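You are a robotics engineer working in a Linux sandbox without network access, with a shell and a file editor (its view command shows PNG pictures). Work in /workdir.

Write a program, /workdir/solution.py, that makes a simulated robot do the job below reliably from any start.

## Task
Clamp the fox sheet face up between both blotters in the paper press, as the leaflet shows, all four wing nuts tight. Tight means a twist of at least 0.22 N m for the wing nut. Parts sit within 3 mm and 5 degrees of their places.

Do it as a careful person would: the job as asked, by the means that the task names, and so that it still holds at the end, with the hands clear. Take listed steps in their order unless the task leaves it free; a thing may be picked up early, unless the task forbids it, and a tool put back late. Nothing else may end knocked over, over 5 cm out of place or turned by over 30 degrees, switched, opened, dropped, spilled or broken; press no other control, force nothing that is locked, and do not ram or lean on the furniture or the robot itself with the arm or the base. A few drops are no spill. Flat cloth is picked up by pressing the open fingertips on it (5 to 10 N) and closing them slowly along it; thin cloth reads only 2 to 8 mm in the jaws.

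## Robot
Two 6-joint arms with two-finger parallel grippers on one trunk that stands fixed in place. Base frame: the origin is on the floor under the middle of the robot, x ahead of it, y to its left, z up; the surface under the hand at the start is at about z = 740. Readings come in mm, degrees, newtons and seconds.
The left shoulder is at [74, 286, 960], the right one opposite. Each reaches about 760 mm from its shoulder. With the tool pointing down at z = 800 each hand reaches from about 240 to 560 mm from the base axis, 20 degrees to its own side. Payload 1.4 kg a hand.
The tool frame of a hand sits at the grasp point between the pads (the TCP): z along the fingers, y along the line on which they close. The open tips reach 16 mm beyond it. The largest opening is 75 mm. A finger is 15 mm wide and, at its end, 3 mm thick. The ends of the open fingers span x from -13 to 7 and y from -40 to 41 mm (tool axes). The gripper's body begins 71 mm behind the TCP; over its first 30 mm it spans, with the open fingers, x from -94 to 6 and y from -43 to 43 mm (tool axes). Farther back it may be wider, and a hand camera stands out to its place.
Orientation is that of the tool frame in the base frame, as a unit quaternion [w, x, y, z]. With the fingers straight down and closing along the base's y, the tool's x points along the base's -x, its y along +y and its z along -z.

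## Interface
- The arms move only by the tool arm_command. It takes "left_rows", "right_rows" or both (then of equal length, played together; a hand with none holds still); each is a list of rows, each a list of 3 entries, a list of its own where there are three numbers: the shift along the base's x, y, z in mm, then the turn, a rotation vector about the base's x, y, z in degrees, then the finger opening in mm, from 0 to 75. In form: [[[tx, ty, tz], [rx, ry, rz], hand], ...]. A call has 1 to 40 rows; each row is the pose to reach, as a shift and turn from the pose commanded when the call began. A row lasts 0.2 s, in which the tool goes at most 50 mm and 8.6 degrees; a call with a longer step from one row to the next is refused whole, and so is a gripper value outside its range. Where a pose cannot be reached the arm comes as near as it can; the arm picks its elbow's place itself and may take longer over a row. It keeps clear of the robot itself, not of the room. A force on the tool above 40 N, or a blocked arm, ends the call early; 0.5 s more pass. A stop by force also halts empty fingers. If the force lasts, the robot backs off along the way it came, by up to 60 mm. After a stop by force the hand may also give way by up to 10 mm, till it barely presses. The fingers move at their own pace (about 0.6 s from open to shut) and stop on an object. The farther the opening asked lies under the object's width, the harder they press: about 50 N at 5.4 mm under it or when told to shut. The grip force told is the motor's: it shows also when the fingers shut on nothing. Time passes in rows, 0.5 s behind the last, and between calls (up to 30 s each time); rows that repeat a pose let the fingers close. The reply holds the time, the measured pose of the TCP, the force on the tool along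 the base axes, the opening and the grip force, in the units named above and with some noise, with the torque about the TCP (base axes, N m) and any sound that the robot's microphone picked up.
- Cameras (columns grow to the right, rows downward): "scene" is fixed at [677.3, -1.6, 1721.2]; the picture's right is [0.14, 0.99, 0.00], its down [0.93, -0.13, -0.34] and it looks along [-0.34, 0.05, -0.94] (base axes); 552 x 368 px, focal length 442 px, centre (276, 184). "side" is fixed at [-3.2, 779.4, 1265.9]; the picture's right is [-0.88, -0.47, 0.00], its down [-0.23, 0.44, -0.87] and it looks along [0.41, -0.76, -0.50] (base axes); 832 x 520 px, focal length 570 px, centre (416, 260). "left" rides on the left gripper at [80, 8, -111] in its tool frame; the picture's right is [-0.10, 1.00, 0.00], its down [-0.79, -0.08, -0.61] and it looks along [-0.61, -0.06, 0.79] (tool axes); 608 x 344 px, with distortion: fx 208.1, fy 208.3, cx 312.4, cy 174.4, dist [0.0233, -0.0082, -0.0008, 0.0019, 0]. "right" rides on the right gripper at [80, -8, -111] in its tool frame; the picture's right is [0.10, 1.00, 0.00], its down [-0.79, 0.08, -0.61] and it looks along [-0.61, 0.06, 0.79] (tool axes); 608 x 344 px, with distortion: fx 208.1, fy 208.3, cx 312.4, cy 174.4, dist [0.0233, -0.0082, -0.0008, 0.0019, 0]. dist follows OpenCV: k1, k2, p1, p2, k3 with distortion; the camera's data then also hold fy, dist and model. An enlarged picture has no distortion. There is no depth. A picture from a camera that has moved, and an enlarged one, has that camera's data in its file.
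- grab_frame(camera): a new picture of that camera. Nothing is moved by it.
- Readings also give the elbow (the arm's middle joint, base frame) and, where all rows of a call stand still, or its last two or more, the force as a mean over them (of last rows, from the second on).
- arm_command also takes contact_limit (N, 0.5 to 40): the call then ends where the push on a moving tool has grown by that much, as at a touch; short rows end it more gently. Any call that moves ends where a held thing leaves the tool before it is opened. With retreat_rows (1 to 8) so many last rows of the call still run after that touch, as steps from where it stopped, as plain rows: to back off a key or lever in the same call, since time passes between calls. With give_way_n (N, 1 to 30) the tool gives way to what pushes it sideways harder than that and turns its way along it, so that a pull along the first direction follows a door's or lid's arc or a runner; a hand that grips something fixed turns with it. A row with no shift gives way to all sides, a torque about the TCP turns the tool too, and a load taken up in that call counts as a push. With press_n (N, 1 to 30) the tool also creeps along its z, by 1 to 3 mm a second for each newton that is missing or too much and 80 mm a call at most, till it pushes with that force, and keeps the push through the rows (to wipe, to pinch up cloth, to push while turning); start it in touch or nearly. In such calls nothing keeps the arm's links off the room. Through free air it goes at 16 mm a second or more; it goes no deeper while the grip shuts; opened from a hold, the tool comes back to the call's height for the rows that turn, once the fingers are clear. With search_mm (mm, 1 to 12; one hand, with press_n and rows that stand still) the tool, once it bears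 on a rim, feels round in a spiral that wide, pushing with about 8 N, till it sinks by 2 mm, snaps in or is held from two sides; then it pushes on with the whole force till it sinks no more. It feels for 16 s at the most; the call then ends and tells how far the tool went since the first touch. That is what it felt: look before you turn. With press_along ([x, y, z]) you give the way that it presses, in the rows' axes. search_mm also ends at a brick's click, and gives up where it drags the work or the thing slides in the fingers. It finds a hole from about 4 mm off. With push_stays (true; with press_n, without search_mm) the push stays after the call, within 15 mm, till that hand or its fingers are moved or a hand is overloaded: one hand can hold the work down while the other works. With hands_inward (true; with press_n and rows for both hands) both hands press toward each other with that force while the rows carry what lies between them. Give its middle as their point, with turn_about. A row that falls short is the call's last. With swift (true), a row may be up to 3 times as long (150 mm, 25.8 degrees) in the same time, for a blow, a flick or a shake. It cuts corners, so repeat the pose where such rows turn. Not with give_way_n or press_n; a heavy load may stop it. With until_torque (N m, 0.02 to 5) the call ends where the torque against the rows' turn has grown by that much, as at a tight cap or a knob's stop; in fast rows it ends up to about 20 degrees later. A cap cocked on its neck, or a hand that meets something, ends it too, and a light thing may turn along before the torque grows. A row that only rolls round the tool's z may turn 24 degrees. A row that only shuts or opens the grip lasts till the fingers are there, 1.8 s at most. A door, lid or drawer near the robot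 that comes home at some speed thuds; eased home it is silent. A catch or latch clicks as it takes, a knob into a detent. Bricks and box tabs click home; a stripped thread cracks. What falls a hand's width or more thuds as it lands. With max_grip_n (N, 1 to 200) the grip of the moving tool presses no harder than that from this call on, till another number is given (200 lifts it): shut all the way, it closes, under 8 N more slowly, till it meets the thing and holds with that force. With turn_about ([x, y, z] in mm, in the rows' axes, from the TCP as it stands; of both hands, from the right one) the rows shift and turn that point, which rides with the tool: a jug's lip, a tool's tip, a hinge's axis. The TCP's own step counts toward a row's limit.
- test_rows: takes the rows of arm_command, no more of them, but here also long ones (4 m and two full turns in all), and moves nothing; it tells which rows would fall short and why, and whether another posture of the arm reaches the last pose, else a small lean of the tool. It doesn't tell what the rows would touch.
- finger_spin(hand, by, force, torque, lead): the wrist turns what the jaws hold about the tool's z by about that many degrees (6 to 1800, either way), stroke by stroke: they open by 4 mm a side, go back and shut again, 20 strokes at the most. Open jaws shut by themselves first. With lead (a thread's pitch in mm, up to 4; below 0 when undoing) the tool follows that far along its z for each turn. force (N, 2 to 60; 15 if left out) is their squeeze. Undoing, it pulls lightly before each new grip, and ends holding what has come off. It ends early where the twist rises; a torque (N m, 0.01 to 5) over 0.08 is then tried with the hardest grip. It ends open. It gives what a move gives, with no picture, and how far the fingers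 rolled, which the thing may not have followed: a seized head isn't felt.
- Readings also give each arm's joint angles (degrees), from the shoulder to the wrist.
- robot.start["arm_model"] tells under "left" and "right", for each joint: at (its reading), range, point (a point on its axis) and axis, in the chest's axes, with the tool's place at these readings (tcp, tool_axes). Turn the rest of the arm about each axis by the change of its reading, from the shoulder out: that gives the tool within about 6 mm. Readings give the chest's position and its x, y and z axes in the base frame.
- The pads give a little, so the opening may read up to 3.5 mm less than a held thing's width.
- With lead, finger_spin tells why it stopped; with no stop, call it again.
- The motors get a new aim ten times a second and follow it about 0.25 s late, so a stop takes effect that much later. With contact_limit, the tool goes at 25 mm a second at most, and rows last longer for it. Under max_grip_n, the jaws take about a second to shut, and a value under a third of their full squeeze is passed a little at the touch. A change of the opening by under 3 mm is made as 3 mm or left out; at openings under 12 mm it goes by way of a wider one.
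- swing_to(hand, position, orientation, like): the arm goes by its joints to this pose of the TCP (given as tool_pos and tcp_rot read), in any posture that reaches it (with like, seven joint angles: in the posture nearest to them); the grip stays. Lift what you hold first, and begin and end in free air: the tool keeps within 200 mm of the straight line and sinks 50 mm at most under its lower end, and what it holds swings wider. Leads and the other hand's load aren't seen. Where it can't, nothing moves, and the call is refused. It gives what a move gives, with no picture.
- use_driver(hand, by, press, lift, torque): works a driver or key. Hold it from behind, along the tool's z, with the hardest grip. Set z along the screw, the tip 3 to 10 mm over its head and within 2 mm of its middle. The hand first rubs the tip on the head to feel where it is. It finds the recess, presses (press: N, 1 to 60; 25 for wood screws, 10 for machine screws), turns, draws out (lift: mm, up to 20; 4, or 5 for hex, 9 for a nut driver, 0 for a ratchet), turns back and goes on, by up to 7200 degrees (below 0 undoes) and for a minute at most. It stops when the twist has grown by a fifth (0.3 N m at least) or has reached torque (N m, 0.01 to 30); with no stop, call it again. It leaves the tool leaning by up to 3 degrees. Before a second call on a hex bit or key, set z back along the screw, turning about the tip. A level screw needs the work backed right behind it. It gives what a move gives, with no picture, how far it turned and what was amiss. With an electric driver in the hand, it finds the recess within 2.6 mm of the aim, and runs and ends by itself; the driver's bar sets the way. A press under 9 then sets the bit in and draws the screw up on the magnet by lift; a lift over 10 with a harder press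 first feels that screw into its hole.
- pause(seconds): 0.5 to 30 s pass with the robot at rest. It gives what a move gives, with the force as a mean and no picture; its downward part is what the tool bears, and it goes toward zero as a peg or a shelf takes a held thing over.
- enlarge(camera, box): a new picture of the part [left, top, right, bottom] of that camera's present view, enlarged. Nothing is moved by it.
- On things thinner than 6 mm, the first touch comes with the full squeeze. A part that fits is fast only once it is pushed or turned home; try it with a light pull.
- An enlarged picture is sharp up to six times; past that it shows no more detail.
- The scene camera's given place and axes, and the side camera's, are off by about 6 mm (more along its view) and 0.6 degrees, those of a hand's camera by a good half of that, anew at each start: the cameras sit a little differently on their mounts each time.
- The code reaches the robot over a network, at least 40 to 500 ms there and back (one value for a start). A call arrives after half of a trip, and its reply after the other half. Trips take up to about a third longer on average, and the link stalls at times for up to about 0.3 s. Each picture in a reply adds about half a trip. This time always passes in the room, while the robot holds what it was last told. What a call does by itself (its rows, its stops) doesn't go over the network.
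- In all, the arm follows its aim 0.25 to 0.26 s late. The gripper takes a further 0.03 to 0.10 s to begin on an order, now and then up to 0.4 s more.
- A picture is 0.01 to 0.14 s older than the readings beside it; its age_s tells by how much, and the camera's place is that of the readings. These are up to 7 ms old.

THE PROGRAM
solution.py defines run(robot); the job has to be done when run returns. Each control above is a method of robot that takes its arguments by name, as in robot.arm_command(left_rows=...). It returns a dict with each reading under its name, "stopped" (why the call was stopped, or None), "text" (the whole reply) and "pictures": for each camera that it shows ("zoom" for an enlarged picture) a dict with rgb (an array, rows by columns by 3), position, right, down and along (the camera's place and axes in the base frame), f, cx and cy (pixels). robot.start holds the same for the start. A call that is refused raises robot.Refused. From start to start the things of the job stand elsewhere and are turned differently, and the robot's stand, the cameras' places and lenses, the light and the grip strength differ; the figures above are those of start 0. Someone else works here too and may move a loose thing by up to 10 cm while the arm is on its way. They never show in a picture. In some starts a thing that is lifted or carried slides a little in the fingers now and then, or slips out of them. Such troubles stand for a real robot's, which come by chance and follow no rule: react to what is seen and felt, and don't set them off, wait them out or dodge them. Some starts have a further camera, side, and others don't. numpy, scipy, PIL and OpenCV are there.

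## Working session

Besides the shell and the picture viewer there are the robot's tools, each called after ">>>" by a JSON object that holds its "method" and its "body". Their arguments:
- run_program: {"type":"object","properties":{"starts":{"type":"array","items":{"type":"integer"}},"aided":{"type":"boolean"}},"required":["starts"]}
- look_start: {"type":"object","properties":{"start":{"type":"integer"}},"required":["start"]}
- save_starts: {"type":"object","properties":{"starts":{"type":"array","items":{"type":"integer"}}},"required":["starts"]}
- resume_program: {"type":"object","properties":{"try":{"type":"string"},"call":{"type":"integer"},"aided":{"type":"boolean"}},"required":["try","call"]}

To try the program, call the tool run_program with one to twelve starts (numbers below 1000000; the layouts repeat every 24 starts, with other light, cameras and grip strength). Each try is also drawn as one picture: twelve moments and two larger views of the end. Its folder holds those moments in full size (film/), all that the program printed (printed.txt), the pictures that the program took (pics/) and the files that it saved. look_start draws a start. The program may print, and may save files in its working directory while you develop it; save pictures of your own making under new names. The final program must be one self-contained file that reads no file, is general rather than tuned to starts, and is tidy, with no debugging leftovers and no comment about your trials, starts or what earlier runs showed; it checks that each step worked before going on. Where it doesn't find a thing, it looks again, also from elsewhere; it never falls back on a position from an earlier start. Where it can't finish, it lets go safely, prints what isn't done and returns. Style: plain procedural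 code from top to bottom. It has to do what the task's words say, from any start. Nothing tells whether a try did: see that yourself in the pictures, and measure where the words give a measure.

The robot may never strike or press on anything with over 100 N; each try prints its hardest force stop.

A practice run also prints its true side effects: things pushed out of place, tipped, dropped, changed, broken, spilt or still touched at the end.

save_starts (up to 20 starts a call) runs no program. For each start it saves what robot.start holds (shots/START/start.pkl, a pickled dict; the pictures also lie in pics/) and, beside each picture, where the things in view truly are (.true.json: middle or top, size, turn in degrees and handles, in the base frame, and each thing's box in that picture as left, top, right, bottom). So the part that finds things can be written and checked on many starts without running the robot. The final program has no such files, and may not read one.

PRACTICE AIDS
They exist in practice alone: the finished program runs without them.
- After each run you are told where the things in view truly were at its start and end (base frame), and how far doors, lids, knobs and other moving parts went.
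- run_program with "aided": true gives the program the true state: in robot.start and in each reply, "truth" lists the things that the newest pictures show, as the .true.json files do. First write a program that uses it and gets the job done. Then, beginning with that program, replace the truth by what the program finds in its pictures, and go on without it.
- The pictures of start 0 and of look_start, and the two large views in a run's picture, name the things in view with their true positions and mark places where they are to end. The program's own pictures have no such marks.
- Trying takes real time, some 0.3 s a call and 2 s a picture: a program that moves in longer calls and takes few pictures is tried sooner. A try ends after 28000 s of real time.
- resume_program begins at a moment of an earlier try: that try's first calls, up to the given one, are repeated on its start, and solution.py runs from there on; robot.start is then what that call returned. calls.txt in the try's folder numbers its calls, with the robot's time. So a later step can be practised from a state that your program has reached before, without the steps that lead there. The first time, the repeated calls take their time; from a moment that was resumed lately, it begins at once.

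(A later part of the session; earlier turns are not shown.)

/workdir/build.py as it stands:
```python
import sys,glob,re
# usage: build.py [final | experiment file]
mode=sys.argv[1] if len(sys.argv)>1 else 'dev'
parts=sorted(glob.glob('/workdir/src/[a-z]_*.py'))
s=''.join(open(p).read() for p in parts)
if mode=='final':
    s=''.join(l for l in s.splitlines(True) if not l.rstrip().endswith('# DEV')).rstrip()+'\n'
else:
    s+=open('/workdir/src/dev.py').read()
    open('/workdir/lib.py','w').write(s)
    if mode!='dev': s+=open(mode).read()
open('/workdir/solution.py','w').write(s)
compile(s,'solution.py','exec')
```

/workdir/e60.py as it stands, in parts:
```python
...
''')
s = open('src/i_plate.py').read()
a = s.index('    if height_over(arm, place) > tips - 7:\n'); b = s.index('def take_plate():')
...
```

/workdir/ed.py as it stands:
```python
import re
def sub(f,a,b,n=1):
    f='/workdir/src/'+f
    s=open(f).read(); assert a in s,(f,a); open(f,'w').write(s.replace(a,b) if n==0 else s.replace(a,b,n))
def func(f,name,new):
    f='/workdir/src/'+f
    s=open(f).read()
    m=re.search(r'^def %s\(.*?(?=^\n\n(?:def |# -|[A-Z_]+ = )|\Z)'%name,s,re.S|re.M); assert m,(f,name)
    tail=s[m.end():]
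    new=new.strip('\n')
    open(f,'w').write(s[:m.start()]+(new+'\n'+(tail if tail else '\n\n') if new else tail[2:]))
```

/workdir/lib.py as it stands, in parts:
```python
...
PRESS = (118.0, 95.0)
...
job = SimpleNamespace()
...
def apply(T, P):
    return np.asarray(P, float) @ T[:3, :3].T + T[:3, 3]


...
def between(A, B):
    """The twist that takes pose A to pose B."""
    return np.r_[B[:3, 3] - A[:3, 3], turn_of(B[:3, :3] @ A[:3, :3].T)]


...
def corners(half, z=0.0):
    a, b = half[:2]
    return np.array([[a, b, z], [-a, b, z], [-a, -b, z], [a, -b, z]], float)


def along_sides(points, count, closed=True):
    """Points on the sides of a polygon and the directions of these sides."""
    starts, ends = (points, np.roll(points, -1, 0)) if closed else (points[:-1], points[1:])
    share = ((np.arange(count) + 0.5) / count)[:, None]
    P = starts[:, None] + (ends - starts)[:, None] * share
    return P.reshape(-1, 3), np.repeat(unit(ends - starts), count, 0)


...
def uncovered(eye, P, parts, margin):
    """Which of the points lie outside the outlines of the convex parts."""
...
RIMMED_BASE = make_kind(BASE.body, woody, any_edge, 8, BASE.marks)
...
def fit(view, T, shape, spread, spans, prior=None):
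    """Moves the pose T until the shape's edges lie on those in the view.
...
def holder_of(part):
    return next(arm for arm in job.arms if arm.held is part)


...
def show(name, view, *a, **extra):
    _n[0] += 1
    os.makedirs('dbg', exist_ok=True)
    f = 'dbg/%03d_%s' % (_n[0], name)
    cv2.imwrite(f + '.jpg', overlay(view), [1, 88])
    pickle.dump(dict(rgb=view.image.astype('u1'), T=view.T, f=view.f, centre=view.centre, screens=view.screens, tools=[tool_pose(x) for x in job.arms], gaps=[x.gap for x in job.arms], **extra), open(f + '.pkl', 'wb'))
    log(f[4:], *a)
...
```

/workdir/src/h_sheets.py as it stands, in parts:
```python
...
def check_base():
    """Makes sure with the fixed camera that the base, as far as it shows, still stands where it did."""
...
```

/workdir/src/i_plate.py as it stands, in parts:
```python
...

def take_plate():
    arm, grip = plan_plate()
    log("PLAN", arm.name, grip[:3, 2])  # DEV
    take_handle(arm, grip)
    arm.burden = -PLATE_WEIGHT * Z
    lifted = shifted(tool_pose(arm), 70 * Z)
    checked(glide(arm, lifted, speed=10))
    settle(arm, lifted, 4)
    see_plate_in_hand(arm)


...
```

```bash
cd /workdir && sed -n '1,194p' src/h_sheets.py; grep "_base\|_check" runs/076_start140/log.txt | head -30 | cut -c1-120
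```

```text
# ---------------------------------------------------------------- sheets

SHEET_OPENING, SHEET_BITE = 26, 28
# The lower finger lets a sheet sink between these openings, until its end is this high over the stack.
EASING_OPENINGS, FINGER_CLEAR = (42, 66), 3.5
# Let go at this tilt, a sheet is neither drawn along by the finger nor pushed away by it.
NEUTRAL_TILT = 36
# The first two sheets are laid this much short, as they move on a little when they leave the finger.
LAID_SHORT = (1.0, 1.2)
# The upper blotter's edge is set down on the lower one's margin, this share of the way from its rim to the fox sheet:
# on the fox sheet it would drag that along, and off the rim it would slide away.
MARGIN_SHARE = 0.42
# A sheet is slid with the nearly shut fingers, whose lowest corner presses on it; on wood it needs more force.
SLIDING_OPENING, SLIDING_FORCES, HARDEST_SLIDING = 4, (4.0, 1.5, 1.5), 8.0
SLIDING_CORNERS = np.array(list(itertools.product((6.0, -5.5), (5, -5), [16])))
# The joints that slide it, and the friction of the leaning wrist in degrees.
SLIDING_JOINTS, WRIST_DRAG = [1, 3, 4], 1.6
# How far from its middle, on the mean, a sliding sheet rubs on what lies under it.
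RUB_RADIUS = 55


def stack_height(count):
    return sum(2 * sheet.kind.half[2] for sheet in job.sheets[:count])


def sheet_places(index):
    """The poses in which the sheet may be laid on the base; a blotter may lie either way up."""
    kind, beneath = job.sheets[index].kind, job.sheets[:2]
    turn = np.mean([sheet.offset[2] for sheet in beneath]) * (index == 2)
    for yaw, flip in itertools.product((turn, turn + 180), (0,) if kind is FOX else (0, 180)):
        place = job.base @ flat(0, 0, stack_height(index) + kind.half[2], yaw) @ pose(rot(Y, flip), 0 * Z)
        if index < 2:
            yield place @ flat(0, LAID_SHORT[index], 0)
        else:
            rim, fox_edge = (apply(inv(place) @ sheet.T, 0 * Z)[1] - sheet.kind.half[1] for sheet in beneath)
            yield place @ flat(0, np.clip(rim + MARGIN_SHARE * (fox_edge - rim) + kind.half[1], 0, 7), 0)


def propped(place, kind, tilt):
    """The sheet with its far edge at its place and its held edge raised."""
    return turned(place, apply(place, -kind.half[1] * Y), unit(np.cross(place[:3, 1], Z)), tilt)


def on_show(index, place, tilt):
    """The two poses in which the held sheet is measured; a blotter's edge does not show against the other blotter."""
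    wanted, ahead = propped(place, job.sheets[index].kind, tilt), -place[:3, 1] * (index == 2)
    return shifted(wanted, 20 * ahead + 30 * Z), shifted(wanted, 6 * ahead + 11 * Z)


def sheet_grip(kind, side, lean):
    """The tool in the sheet's axes, holding the middle of its top edge."""
    R = np.c_[side * X, side * Z, -Y] @ rot(Y, -lean)
    return pose(R, (kind.half[1] - SHEET_BITE) * Y - R @ (16 * Z))


def lower_finger(R, opening):
    """From the TCP to the end of the lower finger: the middle of its inner face, and how much lower it reaches."""
    return R @ [0, -np.sign(R[2, 1]) * opening / 2, 16], 3 * abs(R[2, 1]) + 6 * abs(R[2, 0])


def easing_down(place, kind, hold, tilt):
    """The tool pose in which the opened lower finger holds the sheet's edge by its very end, just over the stack."""
    R, up_finger = (propped(place, kind, tilt) @ inv(hold))[:3, :3], propped(place, kind, tilt)[:3, 1]
    tip, under = lower_finger(R, EASING_OPENINGS[1])
    last = np.degrees((FINGER_CLEAR + under + 7 * up_finger[2]) / (2 * kind.half[1]))
    return pose(R, apply(propped(place, kind, last), kind.half[1] * Y) - 7 * up_finger - tip)


def way_out(T, place):
    return [shifted(T, back * place[:3, 1] + up * Z) for back, up in ((13, 3), (22, 9), (22, 40))]


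def plan_laying(arm, index, grip):
    """The rating, the place and the tilt for each way to lay a sheet that is held so."""
    kind, options = job.sheets[index].kind, []
    skip = [name_of(other) for other in job.sheets[:index + 1]]
    for place in sheet_places(index):
        for tilt in sorted(range(28, 78, 4), key=lambda tilt: abs(tilt - NEUTRAL_TILT)):
            held = propped(place, kind, tilt) @ grip
            low = easing_down(place, kind, inv(grip), tilt)
            poses = [low] + way_out(low, place)
            room = room_along(arm, [held, on_show(index, place, tilt)[0] @ grip] + poses)
            if (room > 2 and posture_ok(arm, held, 4, 8, skip)
                    and all(posture_ok(arm, T, 72, 7, skip + ["base"]) for T in poses)):
                options.append((min(room, 8) - abs(tilt - NEUTRAL_TILT), place, tilt))
                break
    return options


def plan_sheet(index):
    """The arm and the grip that lay this sheet best, with room to spare."""
    sheet, options = job.sheets[index], []
    skip = [name_of(other) for other in job.sheets[:index + 1]]
    for arm, side, lean in itertools.product(job.arms, (1, -1), (-12, 0, 12, 24, 36, 46)):
        grip = sheet_grip(sheet.kind, side, lean)
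        room = room_along(arm, [sheet.T @ grip, shifted(sheet.T @ grip, 50 * Z)])
        if room > 2 and posture_ok(arm, sheet.T @ grip, SHEET_OPENING, 6, skip):
            options += [(rating + min(room - 8, 0) - abs(lean) / 4 - 2 * arm.side + whim(), arm, grip)
                        for rating, _, _ in plan_laying(arm, index, grip)]
    if not options:
        raise Trouble("no hand can bring the sheet to the press")
    return max(options, key=lambda o: o[0])[1:]


def take_sheet(arm, sheet, grip):
    above = shifted(sheet.T @ grip, 50 * Z)
    beside = shifted(above, 55 * sheet.T[:3, 2])
    travel(arm, beside if posture_ok(arm, beside, SHEET_OPENING, 10) else above, SHEET_OPENING)
    view = hand_view(arm, apply(sheet.T, sheet.kind.body[0]), 15)
    view.screens.append(apply(sheet.T, block((56, 18), 0, 12) - (sheet.kind.half[1] - 9) * Y))
    guesses = [shifted(sheet.T, aside * sheet.T[:3, 2]) for aside in (0, 5, -5, 10, -10)]
    T, found = best_fit(view, sheet.kind, guesses, 5, [6, 6, 2, 1, 0.7, 3])
    show("sheet", view, between(sheet.T, T), found)  # DEV
    if found < 0.4:
        raise Trouble("a sheet is not where it was seen")
    sheet.T = T
    checked(glide(arm, shifted(T @ grip, 50 * Z), shifted(T @ grip, 38 * Z)))
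    settle(arm, shifted(T @ grip, 38 * Z), 2.5)
    checked(glide(arm, T @ grip, speed=10))
    settle(arm, T @ grip, 1.2)
    take_hold(arm, sheet, 2 * sheet.kind.half[2])
    checked(rise(arm, 50, 12))


def see_held_sheet(arm):
    """Measures over the base how the sheet lies in the hand, and tells how far it has slid.

    Along its line of sight the camera tells little. A sheet that is missed time and again has fallen.
    """
    sheet, expected, pinch = arm.held, tool_pose(arm) @ arm.hold, apply(tool_pose(arm), 10 * Z)
    near = [(0, y, 0) for y in (0, -8, 8, -16)]
    far = itertools.product(range(-42, 43, 12), (0, -10, 10, -20), range(-20, 21, 10))
    for pad, slips, enough in ((25, near, 0.6), (70, far, 0.45)):
        view = scene_view(apply(expected, sheet.kind.body[0]), pad)
        if sheet is job.sheets[2]:
            mark_decoy(view, apply(job.sheets[0].T, corners(BLOTTER.half)), 3)
        guesses = [turned(expected @ flat(x, y, 0), pinch, expected[:3, 2], turn) for x, y, turn in slips]
        T, found = best_fit(view, sheet.kind, guesses, 6, [5, 5, 0.02, 1, 1, 3])
        show("held", view, between(expected, T), found)  # DEV
        if found > enough:
            sight = unit(T[:3, 3] - view.T[:3, 3])
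            off_plane = (T[:3, 3] - expected[:3, 3]) @ expected[:3, 2]
            carry(arm, inv(tool_pose(arm)) @ shifted(T, -0.7 * sight * off_plane / (sight @ expected[:3, 2])))
            return np.linalg.norm(between(expected, tool_pose(arm) @ arm.hold))
    if job.setbacks > 1 and progress() <= job.reached:
        let_go(arm, SHEET_OPENING, "laid")
        sheet.T = job.base @ flat(0, 0, stack_height(job.stacked + 1))
    raise Trouble("the sheet is not in the hand as it was")


def check_base():
    """Makes sure with the fixed camera that the base, as far as it shows, still stands where it did."""
    view = scene_view(apply(job.base, corners(PRESS)), 15)
    view.screens += [apply(tool_pose(arm) @ arm.hold, arm.held.kind.body[0]) for arm in job.arms if arm.held]
    T, found = fit(view, job.base, RIMMED_BASE, [3, 3, 0.02, 0.02, 0.02, 1], [8, 5, 3])
    show("base", view, between(job.base, T), found)  # DEV
    if found < 0.25 or np.linalg.norm(between(job.base, T)) > (3.5 if found < 0.6 else 1.5):
        raise Trouble("the base is not where it was")


def height_error(arm):
    """How much higher the fingertips are than the arm's model says, going by the base in the hand's camera."""
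    view, tip = hand_view(arm, apply(job.base, corners(PRESS)), 10), apply(tool_pose(arm), 16 * Z)
    view.screens.append(apply(tool_pose(arm) @ arm.hold, arm.held.kind.body[0]))
    guesses = [shifted(job.base, 6 * way) for way in (0 * Z, Z, -Z, X, -X, Y, -Y)]
    seen, found = best_fit(view, RIMMED_BASE, guesses, 6, [6, 6, 6, 1.5, 1.5, 1.5], 0.75)
    show("drift", view, apply(job.base @ inv(seen), tip) - tip, between(seen, job.base)[3:], found, hold=arm.hold)  # DEV
    return np.clip((apply(job.base @ inv(seen), tip) - tip)[2], -8, 5) if found > 0.4 else -3


def ease_down(arm, place, tilt, error):
    """Lets the held edge sink on the lower finger, at last by the opening alone: a falling sheet shifts the others."""
    sheet, low = arm.held, easing_down(place, arm.held.kind, arm.hold, tilt)
    let_go(arm, EASING_OPENINGS[0], "laid")
    sheet.T = place
    checked(glide(arm, low, speed=10))
    above = between(low, tool_pose(arm))[2] + error
    if above > 4.5:
        dip(arm, above - 2)
        above = between(low, tool_pose(arm))[2] + error
    log("ease", between(low, tool_pose(arm)), above)  # DEV
    fingers(arm, EASING_OPENINGS[1] + 2 * above / abs(low[2, 1]))
    checked(glide(arm, *way_out(tool_pose(arm), place), speed=6))


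def lay_sheet(arm, index):
    """Holds the sheet's far edge just over its line, lets the near edge down and draws the finger out."""
    sheet = arm.held
    for _ in range(3):
        options = plan_laying(arm, index, inv(arm.hold))
        if not options:
            raise Trouble("the hand cannot lay the sheet as it holds it")
        _, place, tilt = max(options, key=lambda o: o[0])
        log("PLAN", arm.name, tilt, inv(arm.hold)[:3, 2])  # DEV
[10 #7] 001_base [472.  380.  770.5] 0.00
[10 #8] 002_base [458.   32.  770.5] 1.00
[117 #78] 026_base [-0.15 -0.07 -0.   -0.    0.   -0.  ] 0.88
[139 #91] 029_base [-0.08 -0.01 -0.    0.    0.   -0.01] 0.91
[203 #142] 050_base [-0.11 -0.01 -0.    0.    0.    0.  ] 0.93
[224 #155] 054_base [-0.21 -0.04 -0.    0.    0.   -0.02] 0.90
[244 #166] 057_base [-0.1  -0.02 -0.    0.    0.    0.01] 0.93
[288 #194] 067_base [-0.09 -0.02 -0.    0.    0.    0.01] 0.91
[310 #210] 072_base [-0.14 -0.13 -0.    0.    0.   -0.03] 0.88
[330 #221] 075_base [-0.25  0.03 -0.    0.    0.   -0.13] 0.93
[375 #253] 087_base [-0.07 -0.04 -0.    0.    0.    0.01] 0.89
[544 #357] 115_base [470.  384.  770.5] 0.33
[544 #358] 116_base [456.   30.  770.5] 0.88
```

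```bash
cd /workdir && python3 - <<'E'
from ed import *
sub('h_sheets.py','''    T, found = fit(view, job.base, RIMMED_BASE, [3, 3, 0.02, 0.02, 0.02, 1], [8, 5, 3])
    show("base", view, between(job.base, T), found)  # DEV
    if found < 0.25 or np.linalg.norm(between(job.base, T)) > (3.5 if found < 0.6 else 1.5):
''','''    shown = uncovered(view.T[:3, 3], apply(job.base, along_sides(corners(PRESS), 10)[0]), view.screens, 1).mean()
    T, found = fit(view, job.base, RIMMED_BASE, [3, 3, 0.02, 0.02, 0.02, 1], [8, 5, 3])
    show("base", view, between(job.base, T), found, shown)  # DEV
    if shown > 0.2 and (found < 0.25 or np.linalg.norm(between(job.base, T)) > (3.5 if found < 0.6 else 1.5)):
''')
sub('i_plate.py','''    take_plate()
    arm = holder_of(job.plate)
''','''    take_plate()
    check_base()
    arm = holder_of(job.plate)
''')
E
python3 build.py && python3 -c "import solution" && cat src/b_arm.py | sed -n 150,406p
```

```text
def arm_balls(arm, q, opening, load=None):
    points, axes, T = chain(arm, q + arm.errors[:6])
    links = [points[2] + f * (points[3] - points[2]) for f in (0, 0.25, 0.5, 0.75, 1)]
    links += [points[4] + 45 * axes[4], points[1:3].mean(0)]
    balls = np.vstack([np.c_[links, np.full(len(links), 42.0)], tool_balls(T, opening, load)])
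    return balls + np.r_[arm.errors[12:15], 0]


def clearances(balls, skip=()):
    """For each thing of the room, the least distance to it from the balls."""
    return np.array([(box_distance(T, half, balls[..., :3]) - balls[..., 3]).min(-1)
                     for name, (T, half) in obstacles().items() if not name.startswith(tuple(skip))])


def clearance(balls, skip=()):
    return clearances(balls, skip).min()


def arms_apart(arm, balls):
    other = job.arms[arm is job.arms[0]]
    theirs = arm_balls(other, other.q, other.opening, other.load)[::2]
    ours = balls.reshape(-1, 4)[::3]
    return (np.linalg.norm(ours[:, None, :3] - theirs[:, :3], axis=2) - ours[:, 3:] - theirs[:, 3]).min()


def posture_ok(arm, T, opening, margin, skip=(), load=None):
    q, room = joints_for(arm, T)
    return room > 0 and clearance(arm_balls(arm, q, opening, load), skip) > margin


def leg_clear(arm, qa, qb, margin):
    """Whether the joints can go straight from qa to qb; less room is asked to things close to the ends."""
    for degrees in (12, 1.5):
        steps = int(np.abs((qb - qa) * [1.5, 1.5, 1.2, 1, 1, 0.6]).max() / degrees) + 2
        balls = np.array([arm_balls(arm, q, arm.opening, arm.load) for q in np.linspace(qa, qb, steps)])
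        room = clearances(balls)
        if (room.min(1) < np.minimum(margin, room[:, [0, -1]].min(1) - 1)).any() or arms_apart(arm, balls) < 25:
            return False
    return True


def plan(arm, goal, margin=22):
    """Joint waypoints from the present posture to the goal that keep clear of the room."""
    def raised(q, height, back):
        T = true_pose(arm, q)
        inward = unit((arm.root - T[:3, 3]) * [1, 1, 0])
        high = joints_for(arm, shifted(T, height * Z + back * inward))[0]
        return np.clip(high, JOINT_RANGE[:, 0] + [4, 4, 26, 4, 4, 4], JOINT_RANGE[:, 1] - 4)

    lifts = [(0, 0), (35, 0), (80, 10), (140, 30), (210, 60)]
    pairs = sorted(itertools.product(lifts, lifts), key=lambda p: p[0][0] + p[1][0])
    routes = [[raised(arm.q, *a)] * (a[0] > 0) + [raised(goal, *b)] * (b[0] > 0) for a, b in pairs]
    for a, b in pairs:
        first, last = raised(arm.q, *a), raised(goal, *b)
        for folded in ([5, -5, -85], [-10, 0, -75]):
            middle = (first + last) / 2
            middle[1:4] = folded
            routes.append([first, middle, last])
    known = {}
    ends = clearances(np.array([arm_balls(arm, q, arm.opening, arm.load) for q in (arm.q, goal)]))
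    for route in routes:
        points = [arm.q] + route + [goal]
        room = clearances(np.array([arm_balls(arm, q, arm.opening, arm.load) for q in points]))
        if (room.min(1) < np.minimum(margin, ends.min(1) - 1)).any():
            continue
        for qa, qb in zip(points, points[1:]):
            key = (qa.tobytes(), qb.tobytes())
            if key not in known:
                known[key] = leg_clear(arm, qa, qb, margin)
            if not known[key]:
                break
        else:
            return points[1:]
    if margin > 8:
        return plan(arm, goal, margin / 2)
    raise Trouble("no clear way for the %s arm" % arm.name)


# ---------------------------------------------------------------- motion

def send(arm, commands, opening=None, **options):
    """Plays commanded tool poses as rows and returns the last reply."""
    if opening is not None:
        arm.opening = float(np.clip(opening, 0, 75))
    for first in range(0, len(commands), 40):
        part = commands[first:first + 40]
        steps = [between(arm.command, T) for T in part]
        rows = [[d[:3].tolist(), d[3:].tolist(), arm.opening] for d in steps]
        reply = note(job.robot.arm_command(**{arm.name + "_rows": rows}, **options))
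        record(arm, [arm.command] + part, options)  # DEV
        arm.command = part[-1]
        if reply["stopped"]:
            arm.command, arm.adrift = forward(arm, arm.q), True
            break
        short = re.search(r"out of reach.*?row (\d+)", reply["text"])
        if short:
            arm.command, arm.adrift = part[min(int(short[1]), len(part)) - 1], True
            break
    return reply


def joint_rows(arm, waypoints, speed, start=None):
    """Commanded poses along joint waypoints at up to speed mm a row, eased at both ends."""
    points = [inverse(arm, arm.command)[0] if start is None else start] + list(waypoints)
    fine = [points[0]]
    for qa, qb in zip(points, points[1:]):
        count = int(np.abs(qb - qa).max() / 2) + 1
        fine += [qa + (qb - qa) * (i + 1) / count for i in range(count)]
    poses = [forward(arm, q) for q in fine]
    steps = np.array([between(A, B) for A, B in zip(poses, poses[1:])])
    cost = np.maximum(np.linalg.norm(steps[:, :3], axis=1) / speed,
                      np.linalg.norm(steps[:, 3:], axis=1) / min(8.0, speed / 3))
    along = np.r_[0, np.cumsum(cost + 1e-9)]
    count = int(along[-1]) + 1
    pace = np.r_[0.5, np.ones(count - 1), 0.5] if count > 2 else np.ones(count)
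    marks = np.cumsum(pace) / pace.sum() * along[-1]
    return [forward(arm, np.array([np.interp(m, along, joint) for joint in np.transpose(fine)])) for m in marks]


def against_friction(arm, goal, start):
    """The joint command that ends at the goal readings although the joints drag."""
    drag = FRICTION_BAND * np.clip((goal - start) / 0.12, -1, 1)
    command = goal + arm.sag + drag - SOFTNESS * load_torques(arm, goal)
    return np.clip(command, JOINT_RANGE[:, 0] + 0.3, JOINT_RANGE[:, 1] - 0.3)


def goal_joints(arm, T):
    q, room = joints_for(arm, T)
    if room < -30:
        raise Trouble("out of the %s arm's reach" % arm.name)
    q[0] -= np.clip(arm.play - 3 * (q[0] - arm.play - arm.q[0]), -GEAR_PLAY, GEAR_PLAY)
    return q


def checked(reply):
    if reply["stopped"]:
        raise (Slip if "left the tool" in reply["stopped"] else Trouble)("the arm was stopped: " + reply["stopped"])
    return reply


def regain(arm):
    """Sets the commanded pose anew, in free air: it drifts over many calls, and is lost where one ends early."""
    T = forward(arm, against_friction(arm, arm.q, arm.q))
    x, y, z, w = Rotation.from_matrix(T[:3, :3]).as_quat()
    try:
        note(job.robot.swing_to(hand=arm.name, position=T[:3, 3].tolist(), orientation=[w, x, y, z], like=arm.angles))
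    except job.robot.Refused as refusal:  # DEV
        return log("REGAIN refused", refusal)  # DEV
    except job.robot.Refused:
        return
    log("regain", arm.name, arm.adrift, between(T, forward(arm, arm.q)))  # DEV
    arm.command, arm.adrift = T, False


def travel_joints(arm, goal, speed=46):
    """Goes to a posture in free air by a clear way, slowing down at its corners."""
    regain(arm)
    route, rows = plan(arm, goal), []
    route = [against_friction(arm, end, start) for start, end in zip([arm.q] + route, route)]
    for start, end in zip([None] + route, route):
        rows += joint_rows(arm, [end], speed, start)
    return checked(send(arm, rows))


def travel(arm, T, opening=None, speed=46):
    """Takes the tool to a pose in free air, with the other arm folded away."""
    if opening is not None and abs(opening - arm.opening) > 2:
        arm.opening = opening
    park(job.arms[arm is job.arms[0]])
    return travel_joints(arm, goal_joints(arm, T), speed)


def glide_route(arm, poses):
    """Joint commands that take the tool along straight lines through the poses."""
    route, here, q = [], tool_pose(arm), arm.q
    for T in poses:
        d = between(here, T)
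        count = int(max(np.linalg.norm(d[:3]) / 8, np.linalg.norm(d[3:]) / 4)) + 1
        for i in range(count):
            goal = goal_joints(arm, twisted(here, d * (i + 1) / count))
            route.append(against_friction(arm, goal, q))
            q = goal
        here = T
    return route


def glide(arm, *poses, opening=None, speed=20, **options):
    return send(arm, joint_rows(arm, glide_route(arm, poses), speed), opening, **options)


def wrist_step(arm, shift):
    """The change of the wrist's joints that shifts the tool so in the level."""
    L = levers(arm, arm.q + arm.errors[:6], 10 * tool_pose(arm)[:3, 2])[3:5, :2]
    return np.r_[0, 0, 0, np.linalg.solve(L @ L.T + 0.3 * np.eye(2), L @ shift), 0]


def settle(arm, T, within=0.8, tries=6):
    """Corrects the command until the readings put the tool at T; the wrist takes up the last bit."""
    for _ in range(tries):
        if arm.adrift:
            regain(arm)
        off = between(tool_pose(arm), T)
        aside, close = np.hypot(*off[:2]), abs(off[2]) < 1 + within and np.linalg.norm(off[3:]) < 1.4
        if close and aside < within:
            return
        goal = goal_joints(arm, T)
        if close and aside < 3:
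            goal = arm.q + wrist_step(arm, off[:2])
        moving = np.abs(goal - arm.q) > 0.05
        command = np.where(moving, against_friction(arm, goal, arm.q), inverse(arm, arm.command)[0])
        checked(send(arm, joint_rows(arm, [command], 20)))
        limit = 0.4 + np.linalg.norm(arm.burden) / 3
        arm.sag = np.clip(arm.sag + 0.3 * (goal - arm.q) * moving, -limit, limit)
    log("settle gave up", between(tool_pose(arm), T))  # DEV


def trim(arm, miss):
    """Takes up with the wrist alone the level miss that the function tells; the other joints rest in their friction."""
    leads, each = np.outer([0, 0.3, -0.3], np.ones(6)), np.arange(6)
    for _ in range(8):
        log("trim", miss())  # DEV
        step = -wrist_step(arm, miss())
        way = (np.sign(step) * (np.abs(step) > [1, 1, 1, 0.11, 0.14, 1])).astype(int)
        if not way.any():
            return
        goal = arm.q + step * np.abs(way)
        checked(send(arm, [forward(arm, goal + leads[way, each] - SOFTNESS * load_torques(arm, goal))] * 2))
        leads[way, each] += 0.7 * (goal - arm.q) * np.abs(way)


def dip(arm, depth):
    """Lowers the tool by the shoulder alone, which keeps it on a known arc however the joints stick."""
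    turn = FRICTION_BAND[1] - depth / levers(arm, arm.q + arm.errors[:6])[1, 2]
    rest = arm.q - SOFTNESS * load_torques(arm, arm.q)
    angles = np.linspace(0, turn, int(depth / 2.5) + 3)
    return checked(send(arm, [forward(arm, rest + np.eye(6)[1] * angle) for angle in angles]))


def dip_way(arm):
    """How the tool moves for each mm that it dips."""
    way = levers(arm, arm.q + arm.errors[:6])[1]
    return -way / way[2]


def fingers(arm, opening):
    """Opens or shuts the fingers and returns the gap."""
    send(arm, [arm.command], opening)
    return arm.gap


def park(arm):
    """Folds the arm away to its own side, out of the fixed camera's view of the board."""
    goal = np.array([85 * arm.side, -5, 5, -20, 0, 0.0])
    if np.abs(goal - arm.q).max() > 5:
        travel_joints(arm, goal)
```

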